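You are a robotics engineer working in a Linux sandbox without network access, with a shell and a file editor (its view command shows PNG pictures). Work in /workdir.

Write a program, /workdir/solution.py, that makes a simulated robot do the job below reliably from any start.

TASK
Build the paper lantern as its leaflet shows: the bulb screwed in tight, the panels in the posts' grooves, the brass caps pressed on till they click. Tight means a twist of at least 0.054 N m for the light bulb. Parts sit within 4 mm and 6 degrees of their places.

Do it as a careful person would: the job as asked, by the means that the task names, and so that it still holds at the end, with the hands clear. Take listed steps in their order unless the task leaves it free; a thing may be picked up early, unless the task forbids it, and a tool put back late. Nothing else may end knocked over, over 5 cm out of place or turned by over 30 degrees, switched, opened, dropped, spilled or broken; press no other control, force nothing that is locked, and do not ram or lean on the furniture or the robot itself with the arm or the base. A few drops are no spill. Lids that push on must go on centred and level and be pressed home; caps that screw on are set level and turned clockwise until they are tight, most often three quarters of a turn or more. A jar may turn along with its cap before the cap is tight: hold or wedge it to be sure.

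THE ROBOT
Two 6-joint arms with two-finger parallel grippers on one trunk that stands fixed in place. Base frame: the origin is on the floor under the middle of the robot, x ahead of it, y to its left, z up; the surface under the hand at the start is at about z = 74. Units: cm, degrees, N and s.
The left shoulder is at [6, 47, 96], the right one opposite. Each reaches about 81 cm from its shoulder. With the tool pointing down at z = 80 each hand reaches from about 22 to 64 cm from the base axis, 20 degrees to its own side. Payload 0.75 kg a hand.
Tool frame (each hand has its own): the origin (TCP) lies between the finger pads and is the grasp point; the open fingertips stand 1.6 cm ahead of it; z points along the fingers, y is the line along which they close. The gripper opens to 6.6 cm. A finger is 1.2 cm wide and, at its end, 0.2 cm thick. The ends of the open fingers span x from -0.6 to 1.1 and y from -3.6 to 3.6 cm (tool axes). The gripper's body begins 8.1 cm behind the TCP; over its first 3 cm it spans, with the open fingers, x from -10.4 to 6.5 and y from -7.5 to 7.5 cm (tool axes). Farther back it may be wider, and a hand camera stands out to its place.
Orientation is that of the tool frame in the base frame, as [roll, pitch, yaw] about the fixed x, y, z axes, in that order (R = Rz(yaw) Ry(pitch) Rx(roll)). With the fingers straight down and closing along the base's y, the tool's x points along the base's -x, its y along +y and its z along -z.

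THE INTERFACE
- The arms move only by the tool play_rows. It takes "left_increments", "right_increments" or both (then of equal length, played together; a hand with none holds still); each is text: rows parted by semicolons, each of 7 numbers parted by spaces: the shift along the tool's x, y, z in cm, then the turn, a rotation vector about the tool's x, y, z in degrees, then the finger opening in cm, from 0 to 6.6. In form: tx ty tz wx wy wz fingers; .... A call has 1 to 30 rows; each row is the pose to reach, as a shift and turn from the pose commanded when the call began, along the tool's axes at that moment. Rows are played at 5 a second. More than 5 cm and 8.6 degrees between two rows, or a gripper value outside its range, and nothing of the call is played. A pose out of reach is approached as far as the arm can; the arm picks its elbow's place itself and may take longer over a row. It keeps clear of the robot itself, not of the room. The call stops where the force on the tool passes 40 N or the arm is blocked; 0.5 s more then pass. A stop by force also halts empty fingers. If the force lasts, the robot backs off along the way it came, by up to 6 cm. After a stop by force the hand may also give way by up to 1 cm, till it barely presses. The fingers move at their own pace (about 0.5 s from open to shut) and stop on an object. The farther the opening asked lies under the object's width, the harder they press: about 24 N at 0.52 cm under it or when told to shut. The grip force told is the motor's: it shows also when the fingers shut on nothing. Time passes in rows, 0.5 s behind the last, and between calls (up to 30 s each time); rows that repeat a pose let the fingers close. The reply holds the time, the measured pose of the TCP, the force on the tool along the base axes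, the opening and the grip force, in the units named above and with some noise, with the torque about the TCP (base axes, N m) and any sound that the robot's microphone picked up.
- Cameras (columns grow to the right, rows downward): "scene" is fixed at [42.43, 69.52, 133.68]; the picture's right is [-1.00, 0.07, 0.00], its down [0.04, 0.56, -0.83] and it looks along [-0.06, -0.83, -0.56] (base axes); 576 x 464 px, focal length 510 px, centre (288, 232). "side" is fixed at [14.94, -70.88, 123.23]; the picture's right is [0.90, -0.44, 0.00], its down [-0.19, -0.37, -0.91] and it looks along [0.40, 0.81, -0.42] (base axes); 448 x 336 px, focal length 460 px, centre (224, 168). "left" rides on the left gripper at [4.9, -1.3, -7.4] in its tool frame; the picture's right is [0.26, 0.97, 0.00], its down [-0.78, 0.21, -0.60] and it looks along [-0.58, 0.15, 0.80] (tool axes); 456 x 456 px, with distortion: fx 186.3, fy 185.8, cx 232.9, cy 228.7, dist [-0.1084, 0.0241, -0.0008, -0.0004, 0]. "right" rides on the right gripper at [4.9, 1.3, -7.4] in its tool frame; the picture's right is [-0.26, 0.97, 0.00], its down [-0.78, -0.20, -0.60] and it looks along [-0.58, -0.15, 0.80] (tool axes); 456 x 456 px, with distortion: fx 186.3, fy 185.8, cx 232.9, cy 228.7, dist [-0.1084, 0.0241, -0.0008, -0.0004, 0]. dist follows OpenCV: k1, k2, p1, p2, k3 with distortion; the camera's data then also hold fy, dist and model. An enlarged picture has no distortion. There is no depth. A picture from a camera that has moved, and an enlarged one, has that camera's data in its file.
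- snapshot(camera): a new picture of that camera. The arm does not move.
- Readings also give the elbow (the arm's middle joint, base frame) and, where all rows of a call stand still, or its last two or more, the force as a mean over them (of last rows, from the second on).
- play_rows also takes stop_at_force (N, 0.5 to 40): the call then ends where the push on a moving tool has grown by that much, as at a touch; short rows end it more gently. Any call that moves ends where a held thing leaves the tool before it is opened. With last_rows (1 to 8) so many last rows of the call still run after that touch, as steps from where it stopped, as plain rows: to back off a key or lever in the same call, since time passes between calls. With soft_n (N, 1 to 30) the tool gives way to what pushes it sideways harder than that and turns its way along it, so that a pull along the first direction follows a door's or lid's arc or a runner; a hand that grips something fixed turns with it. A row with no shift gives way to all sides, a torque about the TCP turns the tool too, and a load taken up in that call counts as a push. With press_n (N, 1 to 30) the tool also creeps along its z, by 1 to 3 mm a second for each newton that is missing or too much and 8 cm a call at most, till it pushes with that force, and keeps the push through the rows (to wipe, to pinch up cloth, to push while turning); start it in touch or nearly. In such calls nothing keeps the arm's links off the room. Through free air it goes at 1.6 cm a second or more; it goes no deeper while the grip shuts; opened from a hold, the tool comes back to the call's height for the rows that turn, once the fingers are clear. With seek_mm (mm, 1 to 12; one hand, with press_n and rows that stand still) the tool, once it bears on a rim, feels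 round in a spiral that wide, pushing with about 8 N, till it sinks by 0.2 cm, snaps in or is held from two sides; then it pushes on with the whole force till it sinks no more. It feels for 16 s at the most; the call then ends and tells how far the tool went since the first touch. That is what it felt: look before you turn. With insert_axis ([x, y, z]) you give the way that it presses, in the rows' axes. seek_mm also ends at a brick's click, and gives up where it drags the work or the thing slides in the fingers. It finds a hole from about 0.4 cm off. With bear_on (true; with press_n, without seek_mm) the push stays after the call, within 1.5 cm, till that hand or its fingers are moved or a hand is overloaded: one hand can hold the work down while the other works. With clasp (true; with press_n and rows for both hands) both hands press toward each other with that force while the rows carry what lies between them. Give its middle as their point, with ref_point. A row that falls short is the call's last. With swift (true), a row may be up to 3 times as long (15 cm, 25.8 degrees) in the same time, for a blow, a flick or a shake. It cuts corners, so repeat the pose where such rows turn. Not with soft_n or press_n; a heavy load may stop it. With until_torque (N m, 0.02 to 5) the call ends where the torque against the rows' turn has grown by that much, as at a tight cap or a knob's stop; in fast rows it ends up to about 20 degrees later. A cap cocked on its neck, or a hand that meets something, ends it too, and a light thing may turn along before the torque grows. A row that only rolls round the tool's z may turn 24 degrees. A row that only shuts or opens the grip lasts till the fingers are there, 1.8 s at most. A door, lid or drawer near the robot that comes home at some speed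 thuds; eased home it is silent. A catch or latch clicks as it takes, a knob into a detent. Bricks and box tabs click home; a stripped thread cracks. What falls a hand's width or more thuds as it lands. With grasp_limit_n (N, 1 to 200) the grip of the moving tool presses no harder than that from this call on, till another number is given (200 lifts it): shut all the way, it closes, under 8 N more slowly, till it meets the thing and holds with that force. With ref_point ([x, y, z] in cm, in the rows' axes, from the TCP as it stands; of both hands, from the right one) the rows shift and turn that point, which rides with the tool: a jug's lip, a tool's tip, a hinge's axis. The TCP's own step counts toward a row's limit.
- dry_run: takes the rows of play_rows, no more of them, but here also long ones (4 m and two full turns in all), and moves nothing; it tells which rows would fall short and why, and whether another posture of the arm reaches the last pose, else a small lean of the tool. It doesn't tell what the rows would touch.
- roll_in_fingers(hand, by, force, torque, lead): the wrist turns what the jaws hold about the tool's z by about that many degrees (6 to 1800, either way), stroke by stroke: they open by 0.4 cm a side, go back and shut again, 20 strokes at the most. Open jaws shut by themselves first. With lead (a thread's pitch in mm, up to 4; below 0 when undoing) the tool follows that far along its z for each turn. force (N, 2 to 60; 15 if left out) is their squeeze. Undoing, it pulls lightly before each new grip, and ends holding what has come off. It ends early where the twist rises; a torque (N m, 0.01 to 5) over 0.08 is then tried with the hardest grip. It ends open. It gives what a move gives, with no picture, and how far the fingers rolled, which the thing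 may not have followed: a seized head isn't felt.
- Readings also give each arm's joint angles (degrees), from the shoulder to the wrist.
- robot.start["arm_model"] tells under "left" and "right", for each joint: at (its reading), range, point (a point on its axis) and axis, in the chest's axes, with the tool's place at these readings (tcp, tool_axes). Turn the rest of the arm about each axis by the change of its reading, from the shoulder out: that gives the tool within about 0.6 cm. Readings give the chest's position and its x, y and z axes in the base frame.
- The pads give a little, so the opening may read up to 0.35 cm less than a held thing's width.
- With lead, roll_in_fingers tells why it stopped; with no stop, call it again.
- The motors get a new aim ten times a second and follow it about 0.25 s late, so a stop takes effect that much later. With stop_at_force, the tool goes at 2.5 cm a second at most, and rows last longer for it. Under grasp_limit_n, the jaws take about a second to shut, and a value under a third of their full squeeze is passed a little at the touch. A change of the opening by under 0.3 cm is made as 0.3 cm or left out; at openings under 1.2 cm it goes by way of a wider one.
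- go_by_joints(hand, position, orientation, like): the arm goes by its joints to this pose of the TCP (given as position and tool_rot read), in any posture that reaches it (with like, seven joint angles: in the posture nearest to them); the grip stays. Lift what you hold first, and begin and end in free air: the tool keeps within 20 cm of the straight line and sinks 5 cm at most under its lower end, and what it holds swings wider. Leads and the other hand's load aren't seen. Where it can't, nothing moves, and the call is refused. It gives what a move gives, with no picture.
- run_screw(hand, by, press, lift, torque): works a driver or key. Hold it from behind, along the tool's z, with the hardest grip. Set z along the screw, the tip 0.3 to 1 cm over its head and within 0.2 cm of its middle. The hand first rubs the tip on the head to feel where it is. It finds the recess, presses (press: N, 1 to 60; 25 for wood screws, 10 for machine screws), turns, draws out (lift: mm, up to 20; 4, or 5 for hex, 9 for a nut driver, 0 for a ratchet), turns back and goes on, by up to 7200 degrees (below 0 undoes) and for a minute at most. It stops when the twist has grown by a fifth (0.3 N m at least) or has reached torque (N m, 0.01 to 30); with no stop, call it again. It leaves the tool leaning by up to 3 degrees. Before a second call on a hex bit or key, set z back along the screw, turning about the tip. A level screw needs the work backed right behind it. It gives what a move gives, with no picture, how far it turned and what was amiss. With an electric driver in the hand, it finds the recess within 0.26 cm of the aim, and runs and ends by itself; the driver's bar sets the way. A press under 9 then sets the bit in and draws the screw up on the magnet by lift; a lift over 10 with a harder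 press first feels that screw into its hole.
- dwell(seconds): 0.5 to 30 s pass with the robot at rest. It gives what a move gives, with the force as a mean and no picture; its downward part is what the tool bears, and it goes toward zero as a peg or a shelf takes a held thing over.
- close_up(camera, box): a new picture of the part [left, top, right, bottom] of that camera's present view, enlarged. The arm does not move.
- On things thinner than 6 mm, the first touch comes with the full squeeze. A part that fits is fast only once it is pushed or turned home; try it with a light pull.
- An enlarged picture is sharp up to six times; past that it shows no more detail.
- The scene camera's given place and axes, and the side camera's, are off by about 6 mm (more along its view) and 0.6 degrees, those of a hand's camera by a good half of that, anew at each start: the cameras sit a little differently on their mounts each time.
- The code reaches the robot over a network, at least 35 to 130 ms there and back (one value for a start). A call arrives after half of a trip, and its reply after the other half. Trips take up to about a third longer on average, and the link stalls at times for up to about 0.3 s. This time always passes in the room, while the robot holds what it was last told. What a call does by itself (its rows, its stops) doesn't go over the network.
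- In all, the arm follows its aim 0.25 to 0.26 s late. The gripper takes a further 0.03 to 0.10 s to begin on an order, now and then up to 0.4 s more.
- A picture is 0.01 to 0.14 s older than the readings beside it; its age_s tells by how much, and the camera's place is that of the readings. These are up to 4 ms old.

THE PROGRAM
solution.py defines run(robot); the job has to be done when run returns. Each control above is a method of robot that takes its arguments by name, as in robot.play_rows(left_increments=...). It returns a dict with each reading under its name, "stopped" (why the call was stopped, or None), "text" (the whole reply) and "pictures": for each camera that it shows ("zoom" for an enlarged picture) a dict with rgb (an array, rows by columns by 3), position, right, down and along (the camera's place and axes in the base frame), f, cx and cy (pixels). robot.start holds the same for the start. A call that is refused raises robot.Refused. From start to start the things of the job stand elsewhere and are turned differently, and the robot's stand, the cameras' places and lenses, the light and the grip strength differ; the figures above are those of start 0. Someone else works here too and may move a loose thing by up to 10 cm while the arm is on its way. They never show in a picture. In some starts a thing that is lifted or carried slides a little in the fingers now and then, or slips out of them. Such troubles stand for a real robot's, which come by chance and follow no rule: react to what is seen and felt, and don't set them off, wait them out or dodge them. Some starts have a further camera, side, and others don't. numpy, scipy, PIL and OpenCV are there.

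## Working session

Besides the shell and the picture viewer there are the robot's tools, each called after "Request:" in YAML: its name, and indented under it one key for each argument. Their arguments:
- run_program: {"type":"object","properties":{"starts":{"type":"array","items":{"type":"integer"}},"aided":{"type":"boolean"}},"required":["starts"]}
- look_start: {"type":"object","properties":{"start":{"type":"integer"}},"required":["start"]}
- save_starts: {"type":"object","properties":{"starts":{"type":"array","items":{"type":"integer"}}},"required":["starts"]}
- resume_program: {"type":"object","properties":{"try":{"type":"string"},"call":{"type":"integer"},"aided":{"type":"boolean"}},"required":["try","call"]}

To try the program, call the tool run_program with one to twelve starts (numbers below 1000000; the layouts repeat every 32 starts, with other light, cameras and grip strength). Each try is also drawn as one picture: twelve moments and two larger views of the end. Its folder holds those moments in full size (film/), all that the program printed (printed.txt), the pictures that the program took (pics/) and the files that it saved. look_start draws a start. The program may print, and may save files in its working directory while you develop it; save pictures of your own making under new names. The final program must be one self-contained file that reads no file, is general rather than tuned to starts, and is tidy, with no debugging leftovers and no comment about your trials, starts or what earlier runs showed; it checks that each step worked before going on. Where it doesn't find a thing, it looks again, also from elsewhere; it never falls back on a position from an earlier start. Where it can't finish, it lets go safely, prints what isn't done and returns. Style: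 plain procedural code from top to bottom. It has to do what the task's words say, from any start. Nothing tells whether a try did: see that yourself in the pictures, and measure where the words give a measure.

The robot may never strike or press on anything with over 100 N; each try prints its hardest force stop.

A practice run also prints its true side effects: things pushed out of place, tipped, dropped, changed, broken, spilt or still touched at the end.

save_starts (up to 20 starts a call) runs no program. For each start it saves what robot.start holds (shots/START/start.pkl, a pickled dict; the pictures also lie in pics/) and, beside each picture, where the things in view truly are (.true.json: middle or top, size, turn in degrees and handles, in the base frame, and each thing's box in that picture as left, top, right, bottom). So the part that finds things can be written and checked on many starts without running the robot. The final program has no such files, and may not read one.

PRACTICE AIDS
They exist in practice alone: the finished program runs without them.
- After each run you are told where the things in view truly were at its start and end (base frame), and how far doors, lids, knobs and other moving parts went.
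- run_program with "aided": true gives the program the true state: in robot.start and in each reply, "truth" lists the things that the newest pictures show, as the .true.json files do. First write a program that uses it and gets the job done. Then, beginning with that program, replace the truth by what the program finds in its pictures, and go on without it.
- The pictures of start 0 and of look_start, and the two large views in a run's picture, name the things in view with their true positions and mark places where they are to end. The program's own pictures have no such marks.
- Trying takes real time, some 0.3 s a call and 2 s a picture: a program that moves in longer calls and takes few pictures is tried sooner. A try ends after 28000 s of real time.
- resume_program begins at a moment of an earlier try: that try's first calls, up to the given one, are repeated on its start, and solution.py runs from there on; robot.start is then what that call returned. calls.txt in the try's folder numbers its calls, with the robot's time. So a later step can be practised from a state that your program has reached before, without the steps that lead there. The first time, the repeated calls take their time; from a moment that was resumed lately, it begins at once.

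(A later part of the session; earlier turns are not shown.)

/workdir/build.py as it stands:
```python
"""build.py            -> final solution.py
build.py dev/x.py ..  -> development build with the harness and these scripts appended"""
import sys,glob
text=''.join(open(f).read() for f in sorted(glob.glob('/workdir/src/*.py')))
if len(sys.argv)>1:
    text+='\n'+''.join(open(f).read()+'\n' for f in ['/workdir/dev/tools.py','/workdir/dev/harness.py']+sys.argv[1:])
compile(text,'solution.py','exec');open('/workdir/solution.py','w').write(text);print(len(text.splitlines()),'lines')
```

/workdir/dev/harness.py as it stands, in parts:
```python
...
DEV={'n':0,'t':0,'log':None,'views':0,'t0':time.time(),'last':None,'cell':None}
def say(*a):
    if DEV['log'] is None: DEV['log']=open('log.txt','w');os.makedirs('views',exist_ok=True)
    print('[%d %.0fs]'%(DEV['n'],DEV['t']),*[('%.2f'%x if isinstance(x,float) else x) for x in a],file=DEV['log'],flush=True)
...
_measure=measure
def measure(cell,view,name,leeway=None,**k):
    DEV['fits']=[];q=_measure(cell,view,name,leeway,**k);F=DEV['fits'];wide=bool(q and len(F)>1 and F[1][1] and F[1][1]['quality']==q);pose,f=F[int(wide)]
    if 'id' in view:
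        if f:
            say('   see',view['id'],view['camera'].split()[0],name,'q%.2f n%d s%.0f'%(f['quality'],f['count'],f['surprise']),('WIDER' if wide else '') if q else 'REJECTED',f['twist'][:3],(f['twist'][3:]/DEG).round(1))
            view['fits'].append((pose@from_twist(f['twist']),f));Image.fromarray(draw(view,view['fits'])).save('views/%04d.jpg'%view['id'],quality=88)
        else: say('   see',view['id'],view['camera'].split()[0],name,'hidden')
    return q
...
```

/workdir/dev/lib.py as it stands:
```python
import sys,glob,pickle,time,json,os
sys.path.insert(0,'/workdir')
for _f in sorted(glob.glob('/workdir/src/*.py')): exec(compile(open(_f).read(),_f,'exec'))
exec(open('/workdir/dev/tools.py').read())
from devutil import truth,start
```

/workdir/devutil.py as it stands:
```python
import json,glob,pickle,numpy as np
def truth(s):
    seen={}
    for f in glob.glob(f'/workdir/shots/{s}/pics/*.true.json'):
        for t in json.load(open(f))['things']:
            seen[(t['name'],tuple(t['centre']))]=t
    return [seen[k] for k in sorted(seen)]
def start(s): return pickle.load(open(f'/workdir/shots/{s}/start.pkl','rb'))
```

```bash
cd /workdir && timeout 570 ./mockall 25 20 24 26 17 19 | cut -c1-900
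```

```text
17 t104 len3504 SITE (45.5,-13.5|0) -49.0 t68 R:cap 4(40,37)>[33,-31](40,-60) R:base(0,-50)>[46,-14](0,-35) R:bulb(38,-37)>(-44,77) R:post 3(30,0)>(30,90) R:post 1(30,180)>(30,0) R:post 2(30,90)>(30,0) R:post 4(30,0)>(30,90) R:panel 1(-20,90)>(-20,0) R:panel 2(-30,90)>(-30,0) R:panel 3(40,90)>(40,90) L:panel 4(-60,-90)>(-60,-90) R:frame(10,-97)>(10,90) R:cap 4(40,-60)>(-50,90) L:cap 2(-20,-101)>(70,-30) R:cap 1(-20,101)>[44,-32](-20,-30) R:cap 1(40,150)>(-50,0) R:cap 3(-20,46)>[48,-29](-20,180) R:cap 3(50,90)>(-40,105) !! The lantern is built.
19 t101 len3445 SITE (40.5,-1.5|75) -36.2 t47 R:frame(10,164)>[56,-21](10,-30) R:cap 2(0,52)>[36,-15](0,176) R:bulb(-29,117)>[37,-23](-29,-140) R:base(30,75)>[40,-2](30,60) R:bulb(-29,-120)>(50,90) L:post 3(50,0)>(50,-15) L:post 2(30,180)>(30,-15) L:post 1(30,-90)>(30,-15) L:post 4(30,0)>(30,-15) L:panel 3(-20,-90)>(-20,-15) L:panel 4(-30,-90)>(-30,-105) L:panel 1(-50,-90)>(-50,-15) L:panel 2(-60,-90)>(-60,-105) R:frame(20,-30)>(20,75) R:cap 2(40,0)>(-50,120) R:cap 3(30,-47)>(-60,0) R:cap 4(40,52)>(-50,105) L:cap 1(-20,-7)>(70,-75) !! The lantern is built.
20 t115 len4061 SITE (36.5,-5.5|75) -47.0 t12 R:frame(-10,-137)>[60,-19](-10,60) R:bulb(1,71)>[45,-24](1,60) R:cap 2(0,-1)>[41,-19](0,5) R:cap 3(10,165)>[32,-24](10,0) R:cap 1(10,-14)>[30,-18](10,-90) R:base(30,30)>[37,-5](30,15) R:bulb(19,-120)>(-60,135) L:post 4(30,-90)>(30,-15) L:post 2(30,180)>(30,-15) L:post 3(30,180)>(30,-15) R:post 1(30,0)>(30,165) L:panel 1(-30,90)>(-30,-15) L:panel 4(-30,-90)>(-30,-105) L:panel 3(-60,-90)>(-60,-15) L:panel 2(60,-90)>(60,-105) R:frame(20,60)>(20,75) R:cap 2(30,-180)>(-60,120) L:cap 4(40,-50)>(-50,-15) R:cap 3(20,0)>(-70,30) R:cap 1(30,90)>(-60,120) !! The lantern is built.
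24 t116 len3825 SITE (40.5,5.0|0) -27.2 t51 L:base(0,-156)>[40,5](0,157) R:bulb(11,-2)*>[40,-15](11,-90) R:bulb(-9,90)>(70,90) L:post 1(30,90)>(30,-90) L:post 4(30,-90)>(30,0) L:post 3(30,-90)>(30,0) L:post 2(30,0)>(30,-90) L:panel 2(-10,90)>(-10,0) L:panel 4(-10,-90)>(-10,-90) L:panel 1(-30,-90)>(-30,-90) L:panel 3(-40,-90)>(-40,0) R:frame(40,108)>(40,90) R:cap 1(40,-157)>(-50,15) R:cap 3(-10,108)>[42,-14](-10,-180) R:cap 3(40,0)>(-50,-15) L:cap 2(-20,-92)>[35,22](-20,0) L:cap 2(30,-180)>(-60,-75) R:cap 4(-40,78)>[47,-15](-40,-30) R:cap 4(30,150)>(-60,105) !! The lantern is built.
25 t82 len3934 SITE (36.5,-5.5|75) -38.4 t12 R:frame(20,71)>[60,-19](20,60) R:cap 2(-10,101)>[44,-20](-10,0) R:cap 3(0,-128)>[49,-15](0,-180) R:base(30,38)>[37,-5](30,15) R:bulb(19,-68)>(-60,135) L:post 4(30,-90)>(30,-15) L:post 2(30,180)>(30,-15) L:post 3(30,180)>(30,-15) R:post 1(30,0)>(30,165) L:panel 1(-30,90)>(-30,-105) L:panel 4(-30,-90)>(-30,-15) L:panel 2(-60,-90)>(-60,-15) L:panel 3(60,-90)>(60,-105) R:frame(20,60)>(20,-15) R:cap 3(20,150)>(-70,120) R:cap 2(-20,-165)>(70,30) L:cap 4(40,-49)>(-50,-15) L:cap 1(0,22)>[42,8](0,-177) L:cap 1(40,-90)>(-50,-90) !! The lantern is built.
26 t111 len4125 SITE (31.5,-5.5|75) -32.8 t35 R:frame(10,-93)>[57,-19](10,60) R:cap 3(0,9)>[46,-16](0,-142) R:bulb(9,71)>[44,-25](9,-60) R:base(30,38)>[32,-6](30,15) R:bulb(-29,-60)>(50,-15) L:post 4(30,-90)>(30,-15) L:post 3(40,-90)>(40,-105) L:post 1(30,90)>(30,-15) L:post 2(30,0)>(30,-105) L:panel 2(-20,90)>(-20,-105) L:panel 4(-20,-90)>(-20,-15) L:panel 3(-50,-90)>(-50,-105) L:panel 1(60,-90)>(60,-15) R:frame(10,60)>(10,-15) R:cap 3(20,60)>(-70,30) L:cap 1(-10,-119)>[39,9](-10,-30) L:cap 1(20,165)>(-70,-45) R:cap 2(0,-53)>[46,-9](0,-8) R:cap 2(30,120)>(-60,120) L:cap 4(50,2)>[44,5](50,-30) L:cap 4(30,-120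)>(-60,-105) !! The lantern is built.
```

```bash
cd /workdir && cat dev/t_site.py; python3 build.py dev/s_full.py
```

```text
exec(open('/workdir/dev/lib.py').read())
_se=site_eases;L=[]
def site_eases(cell,site,stuck):
    L.append(['(%.1f,%.1f|%.0f)'%(*site[:2,3],heading(site[:3,0])/DEG)])
    for t in _se(cell,site,stuck): L[-1].append('%.1f'%t);yield t
for s in map(int,sys.argv[1:]):
    L.clear();t=time.time();cell=start_cell(Fake(start(s)));put_truth(cell,truth(s));b=choose_site(cell);key='(%.1f,%.1f|%.0f)'%(*b[:2,3],heading(b[:3,0])/DEG)
    print(s,'n',len(L),'t%.0f'%(time.time()-t),[(i,' '.join(l)) for i,l in enumerate(L) if l[0]==key],flush=True)
    if os.environ.get('V'): print('\n'.join(' '.join(l) for l in L))
3147 lines
```

```bash
cd /workdir && (V=1 OMP_NUM_THREADS=1 python3 dev/t_site.py 25 > /tmp/a.txt & V=1 OMP_NUM_THREADS=1 python3 dev/t_site.py 20 > /tmp/b.txt; wait); head -45 /tmp/a.txt; head -20 /tmp/b.txt
```

```text
25 n 4 t9 [(3, '(36.5,-5.5|75) -1.7 -0.0 -3.7 -3.6 -3.6 -0.1 -0.2 -5.4 -0.0 -0.0 -17.2 -2.6')]
(47.0,6.5|0) -inf -0.0 -0.2 -0.1 -0.3 -0.0 -0.1 -4.0 -0.0 -0.0 -9.8 -4.5
(45.5,6.5|0) -inf -0.0 -0.2 -0.1 -1.8 -0.0 -0.1 -4.1 -0.0 -0.0 -8.0 -4.7
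(45.5,5.0|0) -inf -0.0 -0.2 -0.1 -2.1 -0.0 -0.1 -4.0 -0.0 -0.0 -9.4 -3.8
(36.5,-5.5|75) -1.7 -0.0 -3.7 -3.6 -3.6 -0.1 -0.2 -5.4 -0.0 -0.0 -17.2 -2.6
20 n 4 t10 [(3, '(36.5,-5.5|75) -0.6 -0.0 -3.8 -3.6 -3.6 -5.3 -3.6 -5.5 -0.0 -0.0 -17.2 -2.4')]
(45.5,6.5|0) -inf -0.0 -3.6 -0.5 -0.1 -0.0 -0.1 -4.3 -0.0 -0.0 -8.0 -4.3
(47.0,6.5|0) -inf -0.0 -3.6 -0.2 -0.1 -0.0 -0.1 -4.2 -0.0 -0.0 -9.8 -3.8
(45.5,5.0|0) -inf -0.0 -3.6 -0.5 -0.1 -0.0 -0.1 -4.2 -0.0 -0.0 -9.4 -2.4
(36.5,-5.5|75) -0.6 -0.0 -3.8 -3.6 -3.6 -5.3 -3.6 -5.5 -0.0 -0.0 -17.2 -2.4
```

Request:
run_program:
  starts: [25,57,20,52]

```text
start 25: the program ran to its end; ended at 227 s after 99 calls; force stops 0; side effects: none; picture: runs/039_start25/film.png
truly, at the start (base frame, cm): lantern base middle [48.6, 3.1, 76.4], turned 8.0 degrees; lantern post middle [35.5, 23.3, 82.8], turned -90.0 degrees; lantern post middle [35.5, 18.1, 82.8], turned 90.0 degrees; lantern post middle [35.5, 12.9, 82.8], turned 0.0 degrees; lantern post middle [35.5, 7.7, 82.8], turned -90.0 degrees; paper panel middle [47.3, 20.0, 81.1], turned -90.0 degrees; paper panel middle [51.7, 20.0, 81.1], turned -90.0 degrees; paper panel middle [55.3, 20.0, 81.1], turned -90.0 degrees; paper panel middle [59.7, 20.0, 81.1], turned -90.0 degrees; lantern top frame middle [56.2, -16.6, 76.3], turned -109.0 degrees; light bulb middle [31.0, -26.1, 75.5], turned -68.0 degrees; brass post cap middle [44.3, -14.6, 74.8], turned 7.0 degrees; brass post cap middle [35.7, -0.4, 74.8], turned 101.0 degrees; brass post cap middle [35.2, 31.3, 74.8], turned 29.0 degrees; brass post cap middle [60.3, 1.9, 74.8], turned 116.0 degrees; yellow valve middle [36.6, -29.3, 78.2], turned -90.0 degrees
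truly, at the end (base frame, cm): lantern base middle [48.6, 3.1, 76.4], turned 8.0 degrees; lantern post middle [35.5, 23.3, 82.8], turned -90.0 degrees; lantern post middle [35.5, 18.1, 82.8], turned 90.0 degrees; lantern post middle [35.5, 12.9, 82.8], turned 0.0 degrees; lantern post middle [35.5, 7.7, 82.8], turned -90.0 degrees; paper panel middle [47.3, 20.0, 81.1], turned -90.0 degrees; paper panel middle [51.7, 20.0, 81.1], turned -90.0 degrees; paper panel middle [55.3, 20.0, 81.1], turned -90.0 degrees; paper panel middle [59.7, 20.0, 81.1], turned -90.0 degrees; lantern top frame middle [60.4, -17.4, 76.3], turned -120.0 degrees; light bulb middle [31.0, -26.1, 75.5], turned -68.0 degrees; brass post cap middle [44.3, -14.6, 74.8], turned 7.0 degrees; brass post cap middle [35.7, -0.4, 74.8], turned 101.0 degrees; brass post cap middle [35.2, 31.3, 74.8], turned 29.0 degrees; brass post cap middle [60.3, 1.9, 74.8], turned 116.0 degrees; yellow valve middle [36.6, -29.3, 78.2], turned -90.0 degrees
ip[:3, 3]], 0.12, [name], rounds=3)[name]
           ~~~~~~~^^^^^^^^^^^^^^^^^^^^^^^^^^^^^^^^^^^^^^^^^^^^^^^^^^^^^^^^^
  File "solution.py", line 1237, in sharpen
    for part, quality in look(cell, camera, names, shown).items():
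                         ~~~~^^^^^^^^^^^^^^^^^^^^^^^^^^^^
  File "solution.py", line 1128, in look
    check_ends(cell, view, name)
    ~~~~~~~~~~^^^^^^^^^^^^^^^^^^
  File "solution.py", line 1119, in check_ends
    if needed < 0.95 and (measure(turned, view, name, leeway_of(turned, name), 60) or 0) > needed:
                          ~~~~~~~^^^^^^^^^^^^^^^^^^^^^^^^^^^^^^^^^^^^^^^^^^^^^^^^^
TypeError: measure() takes from 3 to 4 positional arguments but 5 were given

start 57: the program ran to its end; ended at 223 s after 101 calls; force stops 0; side effects: none; picture: runs/039_start57/film.png
truly, at the start (base frame, cm): lantern base middle [48.6, 3.1, 76.4], turned 8.0 degrees; lantern post middle [35.5, 23.3, 82.8], turned -90.0 degrees; lantern post middle [35.5, 18.1, 82.8], turned 90.0 degrees; lantern post middle [35.5, 12.9, 82.8], turned 0.0 degrees; lantern post middle [35.5, 7.7, 82.8], turned -90.0 degrees; paper panel middle [47.3, 20.0, 81.1], turned -90.0 degrees; paper panel middle [51.7, 20.0, 81.1], turned -90.0 degrees; paper panel middle [55.3, 20.0, 81.1], turned -90.0 degrees; paper panel middle [59.7, 20.0, 81.1], turned -90.0 degrees; lantern top frame middle [56.2, -16.6, 76.3], turned -109.0 degrees; light bulb middle [31.0, -26.1, 75.5], turned -68.0 degrees; brass post cap middle [44.3, -14.6, 74.8], turned 7.0 degrees; brass post cap middle [35.7, -0.4, 74.8], turned 101.0 degrees; brass post cap middle [35.2, 31.3, 74.8], turned 29.0 degrees; brass post cap middle [60.3, 1.9, 74.8], turned 116.0 degrees; yellow valve middle [36.6, -29.3, 78.2], turned -90.0 degrees
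truly, at the end (base frame, cm): lantern base middle [48.6, 3.1, 76.4], turned 8.0 degrees; lantern post middle [35.5, 23.3, 82.8], turned -90.0 degrees; lantern post middle [35.5, 18.1, 82.8], turned 90.0 degrees; lantern post middle [35.5, 12.9, 82.8], turned 0.0 degrees; lantern post middle [35.5, 7.7, 82.8], turned -90.0 degrees; paper panel middle [47.3, 20.0, 81.1], turned -90.0 degrees; paper panel middle [51.7, 20.0, 81.1], turned -90.0 degrees; paper panel middle [55.3, 20.0, 81.1], turned -90.0 degrees; paper panel middle [59.7, 20.0, 81.1], turned -90.0 degrees; lantern top frame middle [60.4, -15.9, 76.3], turned -120.0 degrees; light bulb middle [31.0, -26.1, 75.5], turned -68.0 degrees; brass post cap middle [44.3, -14.6, 74.8], turned 7.0 degrees; brass post cap middle [35.7, -0.4, 74.8], turned 101.0 degrees; brass post cap middle [35.2, 31.3, 74.8], turned 29.0 degrees; brass post cap middle [60.3, 1.9, 74.8], turned 116.0 degrees; yellow valve middle [36.6, -29.3, 78.2], turned -90.0 degrees
ip[:3, 3]], 0.12, [name], rounds=3)[name]
           ~~~~~~~^^^^^^^^^^^^^^^^^^^^^^^^^^^^^^^^^^^^^^^^^^^^^^^^^^^^^^^^^
  File "solution.py", line 1237, in sharpen
    for part, quality in look(cell, camera, names, shown).items():
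                         ~~~~^^^^^^^^^^^^^^^^^^^^^^^^^^^^
  File "solution.py", line 1128, in look
    check_ends(cell, view, name)
    ~~~~~~~~~~^^^^^^^^^^^^^^^^^^
  File "solution.py", line 1119, in check_ends
    if needed < 0.95 and (measure(turned, view, name, leeway_of(turned, name), 60) or 0) > needed:
                          ~~~~~~~^^^^^^^^^^^^^^^^^^^^^^^^^^^^^^^^^^^^^^^^^^^^^^^^^
TypeError: measure() takes from 3 to 4 positional arguments but 5 were given

start 20: the program ran to its end; ended at 336 s after 146 calls; force stops 0; side effects: none; picture: runs/039_start20/film.png
truly, at the start (base frame, cm): lantern base middle [50.5, 2.0, 76.4], turned -90.0 degrees; lantern post middle [35.5, 23.3, 82.8], turned -90.0 degrees; lantern post middle [35.5, 18.1, 82.8], turned 90.0 degrees; lantern post middle [35.5, 12.9, 82.8], turned 0.0 degrees; lantern post middle [35.5, 7.7, 82.8], turned -90.0 degrees; paper panel middle [47.3, 20.0, 81.1], turned -90.0 degrees; paper panel middle [51.7, 20.0, 81.1], turned -90.0 degrees; paper panel middle [55.3, 20.0, 81.1], turned -90.0 degrees; paper panel middle [59.7, 20.0, 81.1], turned -90.0 degrees; lantern top frame middle [50.0, -16.2, 76.3], turned 43.0 degrees; light bulb middle [38.3, -2.1, 75.5], turned -109.0 degrees; brass post cap middle [60.5, 7.3, 74.8], turned 130.0 degrees; brass post cap middle [31.0, -11.1, 74.8], turned 134.0 degrees; brass post cap middle [30.4, 3.8, 74.8], turned -14.0 degrees; brass post cap middle [32.0, -2.4, 74.8], turned -15.0 degrees; yellow valve middle [36.6, -29.3, 78.2], turned -90.0 degrees
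truly, at the end (base frame, cm): lantern base middle [50.5, 2.0, 76.4], turned -90.0 degrees; lantern post middle [35.5, 23.3, 82.8], turned -90.0 degrees; lantern post middle [35.5, 18.1, 82.8], turned 90.0 degrees; lantern post middle [35.5, 12.9, 82.8], turned 0.0 degrees; lantern post middle [35.5, 7.7, 82.8], turned -90.0 degrees; paper panel middle [47.3, 20.0, 81.1], turned -90.0 degrees; paper panel middle [51.7, 20.0, 81.1], turned -90.0 degrees; paper panel middle [55.3, 20.0, 81.1], turned -90.0 degrees; paper panel middle [59.7, 20.0, 81.1], turned -90.0 degrees; lantern top frame middle [61.6, -20.7, 76.3], turned 30.0 degrees; light bulb middle [30.1, -23.3, 75.5], turned 38.0 degrees; brass post cap middle [60.5, 7.3, 74.8], turned 130.0 degrees; brass post cap middle [49.8, -20.5, 74.8], turned -151.0 degrees; brass post cap middle [30.4, 3.8, 74.8], turned -14.0 degrees; brass post cap middle [32.0, -2.4, 74.8], turned -15.0 degrees; blue valve middle [53.4, -29.3, 78.2], turned -90.0 degrees
Trouble: the place for bulb is taken.
, name, hand, [(0, 0, 0)], 0.15, [name], rounds=2)
    ~~~~~~~^^^^^^^^^^^^^^^^^^^^^^^^^^^^^^^^^^^^^^^^^^^^^^^^^^^^^^^
  File "solution.py", line 1237, in sharpen
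    for part, quality in look(cell, camera, names, shown).items():
                         ~~~~^^^^^^^^^^^^^^^^^^^^^^^^^^^^
  File "solution.py", line 1128, in look
    check_ends(cell, view, name)
    ~~~~~~~~~~^^^^^^^^^^^^^^^^^^
  File "solution.py", line 1119, in check_ends
    if needed < 0.95 and (measure(turned, view, name, leeway_of(turned, name), 60) or 0) > needed:
                          ~~~~~~~^^^^^^^^^^^^^^^^^^^^^^^^^^^^^^^^^^^^^^^^^^^^^^^^^
TypeError: measure() takes from 3 to 4 positional arguments but 5 were given

start 52: the program ran to its end; ended at 259 s after 119 calls; force stops 0; side effects: none; picture: runs/039_start52/film.png
truly, at the start (base frame, cm): lantern base middle [50.5, 2.0, 76.4], turned -90.0 degrees; lantern post middle [35.5, 23.3, 82.8], turned -90.0 degrees; lantern post middle [35.5, 18.1, 82.8], turned 90.0 degrees; lantern post middle [35.5, 12.9, 82.8], turned 0.0 degrees; lantern post middle [35.5, 7.7, 82.8], turned -90.0 degrees; paper panel middle [47.3, 20.0, 81.1], turned -90.0 degrees; paper panel middle [51.7, 20.0, 81.1], turned -90.0 degrees; paper panel middle [55.3, 20.0, 81.1], turned -90.0 degrees; paper panel middle [59.7, 20.0, 81.1], turned -90.0 degrees; lantern top frame middle [50.0, -16.2, 76.3], turned 43.0 degrees; light bulb middle [38.3, -2.1, 75.5], turned -109.0 degrees; brass post cap middle [60.5, 7.3, 74.8], turned 130.0 degrees; brass post cap middle [31.0, -11.1, 74.8], turned 134.0 degrees; brass post cap middle [30.4, 3.8, 74.8], turned -14.0 degrees; brass post cap middle [32.0, -2.4, 74.8], turned -15.0 degrees; carousel column middle [33.5, 63.0, 77.6], turned 90.0 degrees
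truly, at the end (base frame, cm): lantern base middle [50.5, 2.0, 76.4], turned -90.0 degrees; lantern post middle [35.5, 23.3, 82.8], turned -90.0 degrees; lantern post middle [35.5, 18.1, 82.8], turned 90.0 degrees; lantern post middle [35.5, 12.9, 82.8], turned 0.0 degrees; lantern post middle [35.5, 7.7, 82.8], turned -90.0 degrees; paper panel middle [47.3, 20.0, 81.1], turned -90.0 degrees; paper panel middle [51.7, 20.0, 81.1], turned -90.0 degrees; paper panel middle [55.3, 20.0, 81.1], turned -90.0 degrees; paper panel middle [59.7, 20.0, 81.1], turned -90.0 degrees; lantern top frame middle [61.8, -19.0, 76.3], turned 60.0 degrees; light bulb middle [47.2, -20.4, 75.5], turned -82.0 degrees; brass post cap middle [60.5, 7.3, 74.8], turned 130.0 degrees; brass post cap middle [31.0, -11.1, 74.8], turned 134.0 degrees; brass post cap middle [30.4, 3.8, 74.8], turned -14.0 degrees; brass post cap middle [32.0, -2.4, 74.8], turned -15.0 degrees; yellow valve middle [36.6, -29.3, 78.2], turned -90.0 degrees
ip[:3, 3]], 0.12, [name], rounds=3)[name]
           ~~~~~~~^^^^^^^^^^^^^^^^^^^^^^^^^^^^^^^^^^^^^^^^^^^^^^^^^^^^^^^^^
  File "solution.py", line 1237, in sharpen
    for part, quality in look(cell, camera, names, shown).items():
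                         ~~~~^^^^^^^^^^^^^^^^^^^^^^^^^^^^
  File "solution.py", line 1128, in look
    check_ends(cell, view, name)
    ~~~~~~~~~~^^^^^^^^^^^^^^^^^^
  File "solution.py", line 1119, in check_ends
    if needed < 0.95 and (measure(turned, view, name, leeway_of(turned, name), 60) or 0) > needed:
                          ~~~~~~~^^^^^^^^^^^^^^^^^^^^^^^^^^^^^^^^^^^^^^^^^^^^^^^^^
TypeError: measure() takes from 3 to 4 positional arguments but 5 were given
```

```bash
cd /workdir && grep -n "def measure" -A12 dev/harness.py dev/tools.py | head -40; cat src/f_looking.py
```

```text
dev/harness.py:37:def measure(cell,view,name,leeway=None,**k):
dev/harness.py-38-    DEV['fits']=[];q=_measure(cell,view,name,leeway,**k);F=DEV['fits'];wide=bool(q and len(F)>1 and F[1][1] and F[1][1]['quality']==q);pose,f=F[int(wide)]
dev/harness.py-39-    if 'id' in view:
dev/harness.py-40-        if f:
dev/harness.py-41-            say('   see',view['id'],view['camera'].split()[0],name,'q%.2f n%d s%.0f'%(f['quality'],f['count'],f['surprise']),('WIDER' if wide else '') if q else 'REJECTED',f['twist'][:3],(f['twist'][3:]/DEG).round(1))
dev/harness.py-42-            view['fits'].append((pose@from_twist(f['twist']),f));Image.fromarray(draw(view,view['fits'])).save('views/%04d.jpg'%view['id'],quality=88)
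dev/harness.py-43-        else: say('   see',view['id'],view['camera'].split()[0],name,'hidden')
dev/harness.py-44-    return q
dev/harness.py-45-def Q(q): return {k:v and round(float(v),2) for k,v in q.items()}
dev/harness.py-46-def brief(T): return '%s yaw %.1f tilt %.1f'%(T[:3,3],heading(T[:3,0] if abs(T[2,2])>.7 else T[:3,2])/DEG,np.arccos(np.clip(T[2,2],-1,1))/DEG)
dev/harness.py-47-def guarded(f):
dev/harness.py-48-    def run(robot):
dev/harness.py-49-        try: f(Proxy(robot))


# ---------------------------------------------------------------- measuring parts in pictures

LEAST_QUALITY = 0.42
END_FOR_END = shift(0, 0, 2.5) @ turn_x(np.pi)


def screens(cell, camera, name):
    """The bodies that may hide a part from a camera."""
    bodies = [(pose_of(cell, other), shape_of(other)["boxes"]) for other in parts(cell) if other != name]
    for hand in HANDS:
        links = link_poses(shoulder(cell, hand), joints(cell, hand))
        if camera == hand + " camera":
            bodies += finger_bodies(links[6], cell["arms"][hand]["width"], np.arange(0, 9.1, 0.75))
        else:
            bodies += arm_bodies(hand, links, cell["arms"][hand]["width"])
    return bodies + GROUND + cell["scenery"][:2]


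def sighting(cell, camera, name):
    """A part's pose before a camera, its sensitivity and covariance, and the screens in the part's axes."""
    pose, rows = relation(cell, camera, name)
    back = inverse(pose_of(cell, name))
    return (pose, rows, rows @ cell["doubt"] @ rows.T + PICTURE_DOUBT,
            [(back @ body, boxes) for body, boxes in screens(cell, camera, name)])


def measure(cell, view, name, leeway=None, least_count=0):
    """Improves all estimates by a part's edges in a picture. Gives the match's quality, None if it is hidden.

    Where the match is poor, the part may have moved within the leeway (a covariance).
    """
    pose, rows, spread, hiding = sighting(cell, view["camera"], name)
    shape = PLAIN_POST if name in cell["unread"] else shape_of(name)
    fit = match_shape(view, shape, pose, spread, hiding)
    if fit is None or fit["count"] < least_count:
        return None
    if fit["quality"] < 0.55 and leeway is not None:
        wider = match_shape(view, shape, pose, spread + leeway, hiding)
        enough = wider and wider["count"] > (220 if name == "base" else 60)
        if enough and wider["quality"] > max(0.5, fit["quality"] + 0.15):
            loosen(cell, name, leeway)
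            fit, spread = wider, spread + leeway
    if fit["quality"] < LEAST_QUALITY - 0.1 * (name == "racks") or fit["surprise"] > 35:
        return 0.0
    absorb(cell, rows, spread, fit["information"], fit["twist"])
    return fit["quality"]


def slide_doubt(cell, name, shifts, turns_deg):
    """How a held part may move between the pads. One that is held by its ends may also tilt."""
    tilt = 1.2 + 6 * (abs(cell["poses"][name][1, 2]) > 0.7)
    return doubt((shifts, 0.03, shifts), (tilt, turns_deg, tilt), inverse(cell["poses"][name]))


def resting_doubt(name, pose, shifts, turn_deg):
    """How a part may move on the table."""
    axes = inverse(pose) @ shift(*corners_of_shape(shape_of(name), pose).mean(0))
    return doubt((shifts, shifts, 0.02), (0.1, 0.1, turn_deg), axes) + doubt(0.03, 2) * (kind_of(name) in LYING)


def leeway_of(cell, name):
    """How a part may have moved unnoticed."""
    if cell["parents"][name] in HANDS:
        return slide_doubt(cell, name, 0.7, 8)
    if cell["parents"][name] is None:
        return resting_doubt(name, pose_of(cell, name), 0.7, 7)
    return doubt(0.1, 2)


def zoom_box(cell, camera, points):
    """The box of a camera's picture that shows the points, or as many of them as it can."""
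    lens = cell["lenses"][camera]
    pixels = np.clip(to_pixels(lens, apply(inverse(pose_of(cell, camera)), points)), 0, lens["size"])
    low, high = pixels.min(0), pixels.max(0)
    half = lens["size"] / 2 * np.clip(((high - low) / lens["size"]).max(), 1 / 6, 1)
    middle = np.clip((low + high) / 2, half, lens["size"] - half)
    return np.round(np.r_[middle - half, middle + half]).astype(int)


def round_about(points, radius):
    return (np.reshape(points, (-1, 1, 3)) + radius * np.r_[np.eye(3), -np.eye(3)]).reshape(-1, 3)


def corners_of_shape(shape, pose):
    return apply(pose, list(itertools.product(*zip(shape["boxes"].min((0, 1)), shape["boxes"].max((0, 1))))))


def corners_of(cell, name):
    return corners_of_shape(shape_of(name), pose_of(cell, name))


def take_view(cell, camera, points):
    """An enlarged picture of the place where these points are."""
    reply = listen(cell, cell["robot"].close_up(camera=camera.split()[0], box=zoom_box(cell, camera, points).tolist()))
    return make_view(camera, reply["pictures"]["zoom"])


def check_ends(cell, view, name):
    """From afar a cap looks the same end for end. Takes it the other way round if a picture clearly says so."""
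    kept, turned = copy_of(cell), copy_of(cell)
    change_axes(turned, name, END_FOR_END)
    needed = max((measure(kept, view, name, leeway_of(kept, name)) or 0) + 0.15, 0.62)
    if needed < 0.95 and (measure(turned, view, name, leeway_of(turned, name), 60) or 0) > needed:
        change_axes(cell, name, END_FOR_END)


def look(cell, camera, names, points):
    """Measures the parts in one picture of the points. Gives each part's quality."""
    view = take_view(cell, camera, points)
    for name in names:
        if kind_of(name) == "cap" and cell["parents"][name] != "frame" and camera.split()[0] in HANDS:
            check_ends(cell, view, name)
    return {name: measure(cell, view, name, leeway_of(cell, name)) for name in names}


# ---------------------------------------------------------------- choosing where to look from

def imagine_view(cell, camera, points):
    lens, box = cell["lenses"][camera], zoom_box(cell, camera, points)
    scale = lens["size"][0] / (box[2] - box[0])
    return dict(lens, focal=lens["focal"] * scale, centre=(lens["centre"] - box[:2]) * scale)


def imagine_look(cell, camera, names, points):
    """Lessens the doubts as a picture would. Gives the number of edge samples of each part."""
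    view, counts = imagine_view(cell, camera, points), []
    for name in names:
        pose, rows, spread, hiding = sighting(cell, camera, name)
        samples = edge_samples(view, shape_of(name), pose, hiding)
        counts.append(len(samples[0]))
        if counts[-1] >= 30:
            _, normals, motion = sample_motion(view, pose, *samples[:2])
            slopes = (normals[:, None] @ motion)[:, 0]
            absorb(cell, rows, spread, 0.4 * slopes.T @ (slopes / sample_variance(view, pose, samples)[:, None]))
    return counts


def viewpoints(cell, hand, point, distances, margin, keep_off=(), count=40):
    """Postures, well clear of everything, in which the hand's camera has a point in sight."""
    rng, n = cell["random"], 2500
    mount, base = cell["poses"][hand + " camera"], shoulder(cell, hand)
    azimuth = heading(point - base[:3, 3]) + rng.normal(0, 50 * DEG, n)
    tools = (tool_turn(azimuth, rng.uniform(-25, 60, n) * DEG) @ turn_x(rng.normal(0, 20 * DEG, n))
             @ turn_z(rng.normal(0, 25 * DEG, n)))
    sight = unit(np.c_[rng.uniform(-0.5, 0.5, n), rng.uniform(-0.55, 0.25, n), np.ones(n)])
    target = apply(mount, sight * rng.uniform(*distances, (n, 1)))
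    tools[:, :3, 3] = point - (tools[:, :3, :3] @ target[:, :, None])[..., 0]
    qs = posture(base, tools)
    qs = qs[joint_room(qs) > 3 * DEG][:10 * count]
    if len(qs) == 0:
        return qs
    fixed = room(cell, more=other_arm(cell, hand) + list(keep_off))
    return qs[gaps(arm_at(cell, hand, qs), fixed, margin + 0.1) > margin][:count]


def imagine_at(cell, hand, q):
    trial = copy_of(cell)
    set_reading(trial, hand, q - joints(cell, hand) + cell["arms"][hand]["read"])
    return trial


def joint_travel(cell, hand, q):
    return np.linalg.norm((q - joints(cell, hand)) * JOINT_REACH, axis=-1)


def go_look(cell, hand, q):
    return travel(cell, hand, q, hold=1, opening=6.6)


def calibrate(cell, hand):
    """Looks at the base from very different postures, till the hand's true pose follows from its joints."""
    camera, done = hand + " camera", 0
    for _ in range(14):
        socket, gains = apply(pose_of(cell, "base"), (0, 0, 3)), []
        qs = viewpoints(cell, hand, socket, (20, 42), 5.5 if done < 3 else 4, count=120)
        for q in qs:
            trial = imagine_at(cell, hand, q)
            spread = sighting(trial, camera, "base")[2]
            shown = imagine_look(trial, camera, ["base"], corners_of(cell, "base"))[0]
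            gains.append(np.linalg.slogdet(spread)[1] - np.linalg.slogdet(sighting(trial, camera, "base")[2])[1]
                         - 20 * (shown < 400) - joint_travel(cell, hand, q) / (6 if done < 2 else 60))
        if len(qs) and go_look(cell, hand, qs[np.argmax(gains)]):
            check_places(cell, ["base"] * (done < 4))
            border = 1 + 2 * point_doubt(cell, camera, "base", [(0, 0, 0)])
            seen = look(cell, camera, ["base"], round_about(corners_of(cell, "base"), border))["base"]
            done += bool(seen)
            check_places(cell, ["base"] * (not seen))
        if done == 8:
            return
    insist(done > 4, f"the {hand} hand does not see the base")


def sharpen(cell, name, against, points, tolerance, names, helper=None, keep_off=(), rounds=4, without=()):
    """Looks at the named parts till some points of one are known well against another frame.

    The helper is a hand that may go elsewhere to look. Gives each part's best quality, None if it was hidden.
    """
    qualities, used = dict.fromkeys(names), set(without)
    for done in range(rounds):
        before = point_doubt(cell, against, name, points)
        if qualities[name] is not None and before < tolerance:
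            break
        shown = round_about(np.concatenate([corners_of(cell, part) for part in names]), 0.6)
        options = [(camera, None) for camera in cell["lenses"] if camera not in used]
        if helper:
            middle = apply(pose_of(cell, name), points).mean(0)
            options += [(helper + " camera", q) for q in viewpoints(cell, helper, middle, (14, 34), 3, keep_off, 20)]
        worth = []
        for camera, q in options:
            trial = copy_of(cell) if q is None else imagine_at(cell, helper, q)
            count = imagine_look(trial, camera, names, shown)[names.index(name)]
            after = point_doubt(trial, against, name, points)
            gain = np.log(max(before, 0.8 * tolerance) / max(after, 0.8 * tolerance))
            effort = 0 if q is None else 0.15 + joint_travel(cell, helper, q) / 400
            worth.append(gain + 0.4 * min(count / 150, 1) * (count >= 30 and qualities[name] is None) - effort)
        if not options or (done and max(worth) < 0.05):
            break
        camera, q = options[np.argmax(worth)]
        if q is None or go_look(cell, helper, q):
            used.add(camera)
            for part, quality in look(cell, camera, names, shown).items():
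                qualities[part] = quality if qualities[part] is None else max(qualities[part], quality or 0)
    return qualities
```

```bash
cd /workdir && python3 - <<'E'
s=open('dev/harness.py').read()
s=s.replace("""def measure(cell,view,name,leeway=None,**k):
    DEV['fits']=[];""","""def measure(cell,view,name,leeway=None,*a,**k):
    if sys._getframe(1).f_code.co_name=='check_ends':
        DEV['fits']=[];q=_measure(cell,view,name,leeway,*a,**k)
        if a and q and q>.6: say('   ends',name,'turned q%.2f'%q)
        return q
    DEV['fits']=[];""")
open('dev/harness.py','w').write(s)
E
cat dev/harness.py | cut -c1-260; python3 build.py dev/s_full.py
```

```text
import re,traceback
DEV={'n':0,'t':0,'log':None,'views':0,'t0':time.time(),'last':None,'cell':None}
def say(*a):
    if DEV['log'] is None: DEV['log']=open('log.txt','w');os.makedirs('views',exist_ok=True)
    print('[%d %.0fs]'%(DEV['n'],DEV['t']),*[('%.2f'%x if isinstance(x,float) else x) for x in a],file=DEV['log'],flush=True)
class Proxy:
    def __init__(s,robot): s.r=robot;s.start=robot.start;s.Refused=robot.Refused
    def __getattr__(s,k):
        def call(**kw):
            try: r=getattr(s.r,k)(**kw)
            except s.Refused as e: say('REFUSED',k,str(e)[:300]);raise
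            DEV['n']+=1;DEV['t']=r.get('time_s',DEV['t']);DEV['last']=r
            if k not in('close_up','snapshot'): DEV.setdefault('calls',[]).append((DEV['n'],k,kw,{a:b for a,b in r.items() if a not in('pictures','text','truth')}))
            extra=[l for l in r['text'].splitlines() if not re.match(r'(stops so far|time_s|left_|right_|chest|left joints|right joints|left joints allow)',l) and l.strip() and 'joints allow' not in l]
            if (k not in('close_up','snapshot') and (r['stopped'] or extra)) or 'heard' in r['text']: say('   reply',k,(' | '.join(extra) or r['stopped'])[:300])
            return r
        return call
def bare(cell): return dict(copy_of(cell),robot=None,lenses={k:{a:b for a,b in v.items() if a in('camera','dist','focal','centre','size')} for k,v in cell['lenses'].items()})
def checkpoint(cell,label):
    pickle.dump((DEV['n'],label,bare(cell)),open('cp_%04d.pkl'%DEV['n'],'wb'));say('CHECKPOINT',label)
def restore(robot,path):
    n,label,cell=pickle.load(open(path,'rb'));DEV['n']=n;cell['robot']=robot;cell.setdefault('rested',{});note(cell,robot.start)
    for h in HANDS:
        a=cell['arms'][h];a.setdefault('lift',0)
        if 'goal' not in a: a['goal']=joints(cell,h);a['trim']=np.zeros(6)
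    return cell
_take_view=take_view
def take_view(cell,camera,points):
    v=_take_view(cell,camera,points);v['id']=DEV['n'];v['fits']=[]
    if DEV['log'] is None: say('')
    c=bare(cell);c['doubt']=c['doubt'].astype(np.float32) if 0 else c['doubt'][:6*len(c['slots']),:6*len(c['slots'])]
    pickle.dump((c,v),open('views/%04d.pkl'%v['id'],'wb'));Image.fromarray(v['rgb']).save('views/%04d.jpg'%v['id'],quality=88);return v
_match_shape=match_shape
def match_shape(view,shape,pose,spread,screens=()):
    f=_match_shape(view,shape,pose,spread,screens);DEV.setdefault('fits',[]).append((pose,f));return f
_measure=measure
def measure(cell,view,name,leeway=None,*a,**k):
    if sys._getframe(1).f_code.co_name=='check_ends':
        DEV['fits']=[];q=_measure(cell,view,name,leeway,*a,**k)
        if a and q and q>.6: say('   ends',name,'turned q%.2f'%q)
        return q
    DEV['fits']=[];q=_measure(cell,view,name,leeway,**k);F=DEV['fits'];wide=bool(q and len(F)>1 and F[1][1] and F[1][1]['quality']==q);pose,f=F[int(wide)]
    if 'id' in view:
        if f:
            say('   see',view['id'],view['camera'].split()[0],name,'q%.2f n%d s%.0f'%(f['quality'],f['count'],f['surprise']),('WIDER' if wide else '') if q else 'REJECTED',f['twist'][:3],(f['twist'][3:]/DEG).round(1))
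            view['fits'].append((pose@from_twist(f['twist']),f));Image.fromarray(draw(view,view['fits'])).save('views/%04d.jpg'%view['id'],quality=88)
        else: say('   see',view['id'],view['camera'].split()[0],name,'hidden')
    return q
def Q(q): return {k:v and round(float(v),2) for k,v in q.items()}
def brief(T): return '%s yaw %.1f tilt %.1f'%(T[:3,3],heading(T[:3,0] if abs(T[2,2])>.7 else T[:3,2])/DEG,np.arccos(np.clip(T[2,2],-1,1))/DEG)
def guarded(f):
    def run(robot):
        try: f(Proxy(robot))
        except Exception: say(traceback.format_exc());print(traceback.format_exc()[-700:])
        pickle.dump(DEV.get('calls'),open('calls.pkl','wb'))
        say('END real %.0fs cpu %.0fs'%(time.time()-DEV['t0'],time.process_time()))
    return run
import sys;sys.path.insert(0,'/workdir')
from devutil import truth as saved_truth,start as saved_start
def which_start(robot):
    for s in range(32):
        if os.path.exists(f'/workdir/shots/{s}') and np.allclose(saved_start(s)['pictures']['scene']['position'],robot.start['pictures']['scene']['position'],atol=.02): return s

def lean_of(T): return 'lean %d az %d'%(round(np.arccos(min(1,-T[2,2]))/DEG*(1 if T[2,0]<=0 else -1)),round(heading(T[:3,2])/DEG))
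def rel(cell,name,place):
    t=to_twist(inverse(place)@pose_of(cell,name));return 'mm %s deg %s'%((t[:3]*10).round(1),(t[3:]/DEG).round(1))
def photo(cell,camera,points,r=1): return take_view(cell,camera+' camera',round_about(points,r))

def traced(name,show=None,after=None):
    f=globals()[name]
    def g(cell,*a,**k):
        if show: say(name,*show(cell,*a,**k))
        r=f(cell,*a,**k)
        if after: say('  ->',name,*after(r,cell,*a,**k))
        return r
    g.__name__=name;globals()[name]=g
def held(cell,h): return cell['arms'][h]['holds']
traced('pick_up',lambda c,h,n,g,*a:(h,n,lean_of(pose_of(c,n)@GRIPS[kind_of(n)]['taken'][g]),'at',GRIPS[kind_of(n)]['held'][g][:3,3],brief(pose_of(c,n))),lambda r,c,h,*a:('width',c['arms'][h]['width']))
traced('put_down',lambda c,h,p:(h,brief(p)))
traced('let_go',lambda c,h,*a:(h,held(c,h),brief(pose_of(c,held(c,h))),lean_of(pose_of(c,h))))
traced('hover',None,lambda r,c,h,p,*a,**k:(rel(c,held(c,h),p),))
traced('ease_in',None,lambda r,c,h,*s,**k:(rel(c,held(c,h),s[-1][0]),'F',s[-1][1],'read',c['arms'][h]['force']))
traced('line_up',None,lambda r,c,h,onto,pts,*a,**k:(onto,'sd %.3f'%point_doubt(c,onto,held(c,h),pts),rel(c,held(c,h),pose_of(c,onto))))
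traced('in_grooves',None,lambda r,c,h,side:(r,[apply(inverse(pose_of(c,c['fitted']['post',k%4])),apply(pose_of(c,held(c,h)),PANEL_FEET))[:,:2].round(2).tolist() for k in (side,side+1)]))
traced('examine',None,lambda r,c,cam,n,g,spot:(cam,n,spot[:2],r,brief(pose_of(c,n)) if r else ''))
traced('choose_site',None,lambda r,c:(brief(r),'cpu %.0f'%time.process_time()))
traced('is_seated',None,lambda r,c,n,k:(n,k,r,rel(c,n,seat(c,GOALS[kind_of(n)][k][0])) if n in c['poses'] else ''))
traced('calibrate',None,lambda r,c,h,*a:(h,c['angles'][h+' offsets']/DEG,'sd',np.sqrt(np.diag(c['doubt'])[slot(c,h+' offsets')])/DEG))
traced('note_grooves',None,lambda r,c,v,n:(n,c['unread'].get(n,'read yaw %.0f'%(heading(pose_of(c,n)[:3,0])/DEG))))
traced('slide_base',lambda c,p:(brief(p[0]),'->',brief(p[-1])),lambda r,c,p:(brief(pose_of(c,'base')),))
traced('locate_racks',None,lambda r,c:(brief(pose_of(c,'racks')),))
traced('lose',lambda c,n:(n,))
traced('travel',None,None)
_persist=persist
def persist(cell,step,*a):
    say('=====',step.__name__,*[x if isinstance(x,str) else '' for x in a]);r=_persist(cell,step,*a)
    if step.__name__ in('fit_next','set_base','screw_bulb','press_caps'): checkpoint(cell,step.__name__+' '+str(len(cell['fitted'])))
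    return r
_print=print
def print(*a,**k):
    if 'file' not in k: say('!!',*a)
    _print(*a,**k)
def layout_of(cell):
    b=pose_of(cell,'base')[:2,3];r=pose_of(cell,'racks')[:2,3]
    d={s:true_parts(saved_truth(s)) for s in range(32) if os.path.exists(f'/workdir/shots/{s}')}
    s=min(d,key=lambda s:np.linalg.norm(d[s]['base'][:2,3]-b)+np.linalg.norm(d[s]['post 1'][:2,3]+(0,7.8)-r)+abs(wrap(heading(d[s]['base'][:3,0])-heading(pose_of(cell,'base')[:3,0]),np.pi/2))*10)
    return s,d[s]
def compare(cell):
    s,P=layout_of(cell);out=['layout %d'%s]
    for n in KIT:
        if n not in cell['poses']: out.append(n+' MISSING');continue
        T=pose_of(cell,n);k=kind_of(n);m=lambda T:corners_of_shape(SHAPES[k],T).mean(0)
        U=min((P[o] for o in P if kind_of(o)==k),key=lambda U:np.linalg.norm(m(U)-m(T)));ax=2 if k in LYING else 0
        e=np.linalg.norm((m(U)-m(T))[:2]);a=wrap(heading(T[:3,ax])-heading(U[:3,ax]),{'base':np.pi/2,'frame':np.pi,'panel':np.pi}.get(k,2*np.pi))/DEG
        out.append('%s %.1f/%.0f%s'%(n.replace(' ',''),e,a,'<<<' if e>1.2 or abs(a)>8 else ''))
    say('COMPARE',*out)
3151 lines
```

Request:
run_program:
  starts: [25,57]

```text
start 25: the program ran to its end; ended at 1206 s after 656 calls; force stops 0; side effects: none; picture: runs/040_start25/film.png
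truly, at the start (base frame, cm): lantern base middle [48.6, 3.1, 76.4], turned 8.0 degrees; lantern post middle [35.5, 23.3, 82.8], turned -90.0 degrees; lantern post middle [35.5, 18.1, 82.8], turned 90.0 degrees; lantern post middle [35.5, 12.9, 82.8], turned 0.0 degrees; lantern post middle [35.5, 7.7, 82.8], turned -90.0 degrees; paper panel middle [47.3, 20.0, 81.1], turned -90.0 degrees; paper panel middle [51.7, 20.0, 81.1], turned -90.0 degrees; paper panel middle [55.3, 20.0, 81.1], turned -90.0 degrees; paper panel middle [59.7, 20.0, 81.1], turned -90.0 degrees; lantern top frame middle [56.2, -16.6, 76.3], turned -109.0 degrees; light bulb middle [31.0, -26.1, 75.5], turned -68.0 degrees; brass post cap middle [44.3, -14.6, 74.8], turned 7.0 degrees; brass post cap middle [35.7, -0.4, 74.8], turned 101.0 degrees; brass post cap middle [35.2, 31.3, 74.8], turned 29.0 degrees; brass post cap middle [60.3, 1.9, 74.8], turned 116.0 degrees; yellow valve middle [36.6, -29.3, 78.2], turned -90.0 degrees
truly, at the end (base frame, cm): lantern base middle [36.7, -5.6, 76.4], turned -14.0 degrees; lantern post middle [30.2, -9.5, 83.6], turned -14.0 degrees; lantern post middle [32.8, 1.0, 83.6], turned -105.0 degrees; lantern post middle [43.3, -1.6, 83.6], turned 166.0 degrees; lantern post middle [40.7, -12.1, 83.6], turned 76.0 degrees; paper panel middle [38.0, -0.3, 83.5], turned 166.0 degrees; paper panel middle [42.0, -6.8, 83.5], turned -104.0 degrees; paper panel middle [35.4, -10.8, 83.5], turned -14.0 degrees; paper panel middle [31.5, -4.3, 83.5], turned -104.0 degrees; lantern top frame middle [36.7, -5.5, 92.6], turned 166.0 degrees; light bulb middle [36.7, -5.6, 80.7], turned -72.0 degrees; brass post cap middle [30.2, -9.5, 92.7], turned -32.0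 degrees; brass post cap middle [40.7, -12.1, 92.7], turned -63.0 degrees; brass post cap middle [32.8, 1.0, 92.7], turned 173.0 degrees; brass post cap middle [43.3, -1.6, 92.7], turned 60.0 degrees
The lantern is built.

start 57: the program ran to its end; ended at 1161 s after 664 calls; force stops 0; side effects: none; picture: runs/040_start57/film.png
truly, at the start (base frame, cm): lantern base middle [48.6, 3.1, 76.4], turned 8.0 degrees; lantern post middle [35.5, 23.3, 82.8], turned -90.0 degrees; lantern post middle [35.5, 18.1, 82.8], turned 90.0 degrees; lantern post middle [35.5, 12.9, 82.8], turned 0.0 degrees; lantern post middle [35.5, 7.7, 82.8], turned -90.0 degrees; paper panel middle [47.3, 20.0, 81.1], turned -90.0 degrees; paper panel middle [51.7, 20.0, 81.1], turned -90.0 degrees; paper panel middle [55.3, 20.0, 81.1], turned -90.0 degrees; paper panel middle [59.7, 20.0, 81.1], turned -90.0 degrees; lantern top frame middle [56.2, -16.6, 76.3], turned -109.0 degrees; light bulb middle [31.0, -26.1, 75.5], turned -68.0 degrees; brass post cap middle [44.3, -14.6, 74.8], turned 7.0 degrees; brass post cap middle [35.7, -0.4, 74.8], turned 101.0 degrees; brass post cap middle [35.2, 31.3, 74.8], turned 29.0 degrees; brass post cap middle [60.3, 1.9, 74.8], turned 116.0 degrees; yellow valve middle [36.6, -29.3, 78.2], turned -90.0 degrees
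truly, at the end (base frame, cm): lantern base middle [36.5, -5.9, 76.4], turned -15.0 degrees; lantern post middle [29.9, -9.7, 83.6], turned -15.0 degrees; lantern post middle [43.1, -2.0, 83.6], turned 165.0 degrees; lantern post middle [32.7, 0.7, 83.6], turned -105.0 degrees; lantern post middle [40.4, -12.4, 83.6], turned 76.0 degrees; paper panel middle [31.3, -4.5, 83.5], turned 75.0 degrees; paper panel middle [37.9, -0.6, 83.5], turned -15.0 degrees; paper panel middle [35.2, -11.1, 83.5], turned -14.0 degrees; paper panel middle [41.8, -7.3, 83.5], turned -105.0 degrees; lantern top frame middle [36.5, -5.9, 92.6], turned -104.0 degrees; light bulb middle [36.5, -5.9, 80.7], turned -95.0 degrees; brass post cap middle [29.9, -9.7, 92.7], turned -62.0 degrees; brass post cap middle [40.4, -12.4, 92.7], turned -45.0 degrees; brass post cap middle [32.7, 0.7, 92.7], turned 180.0 degrees; brass post cap middle [43.1, -2.0, 92.7], turned 82.0 degrees; tube shield middle [36.6, -34.8, 78.3], turned 90.0 degrees
The lantern is built.
```

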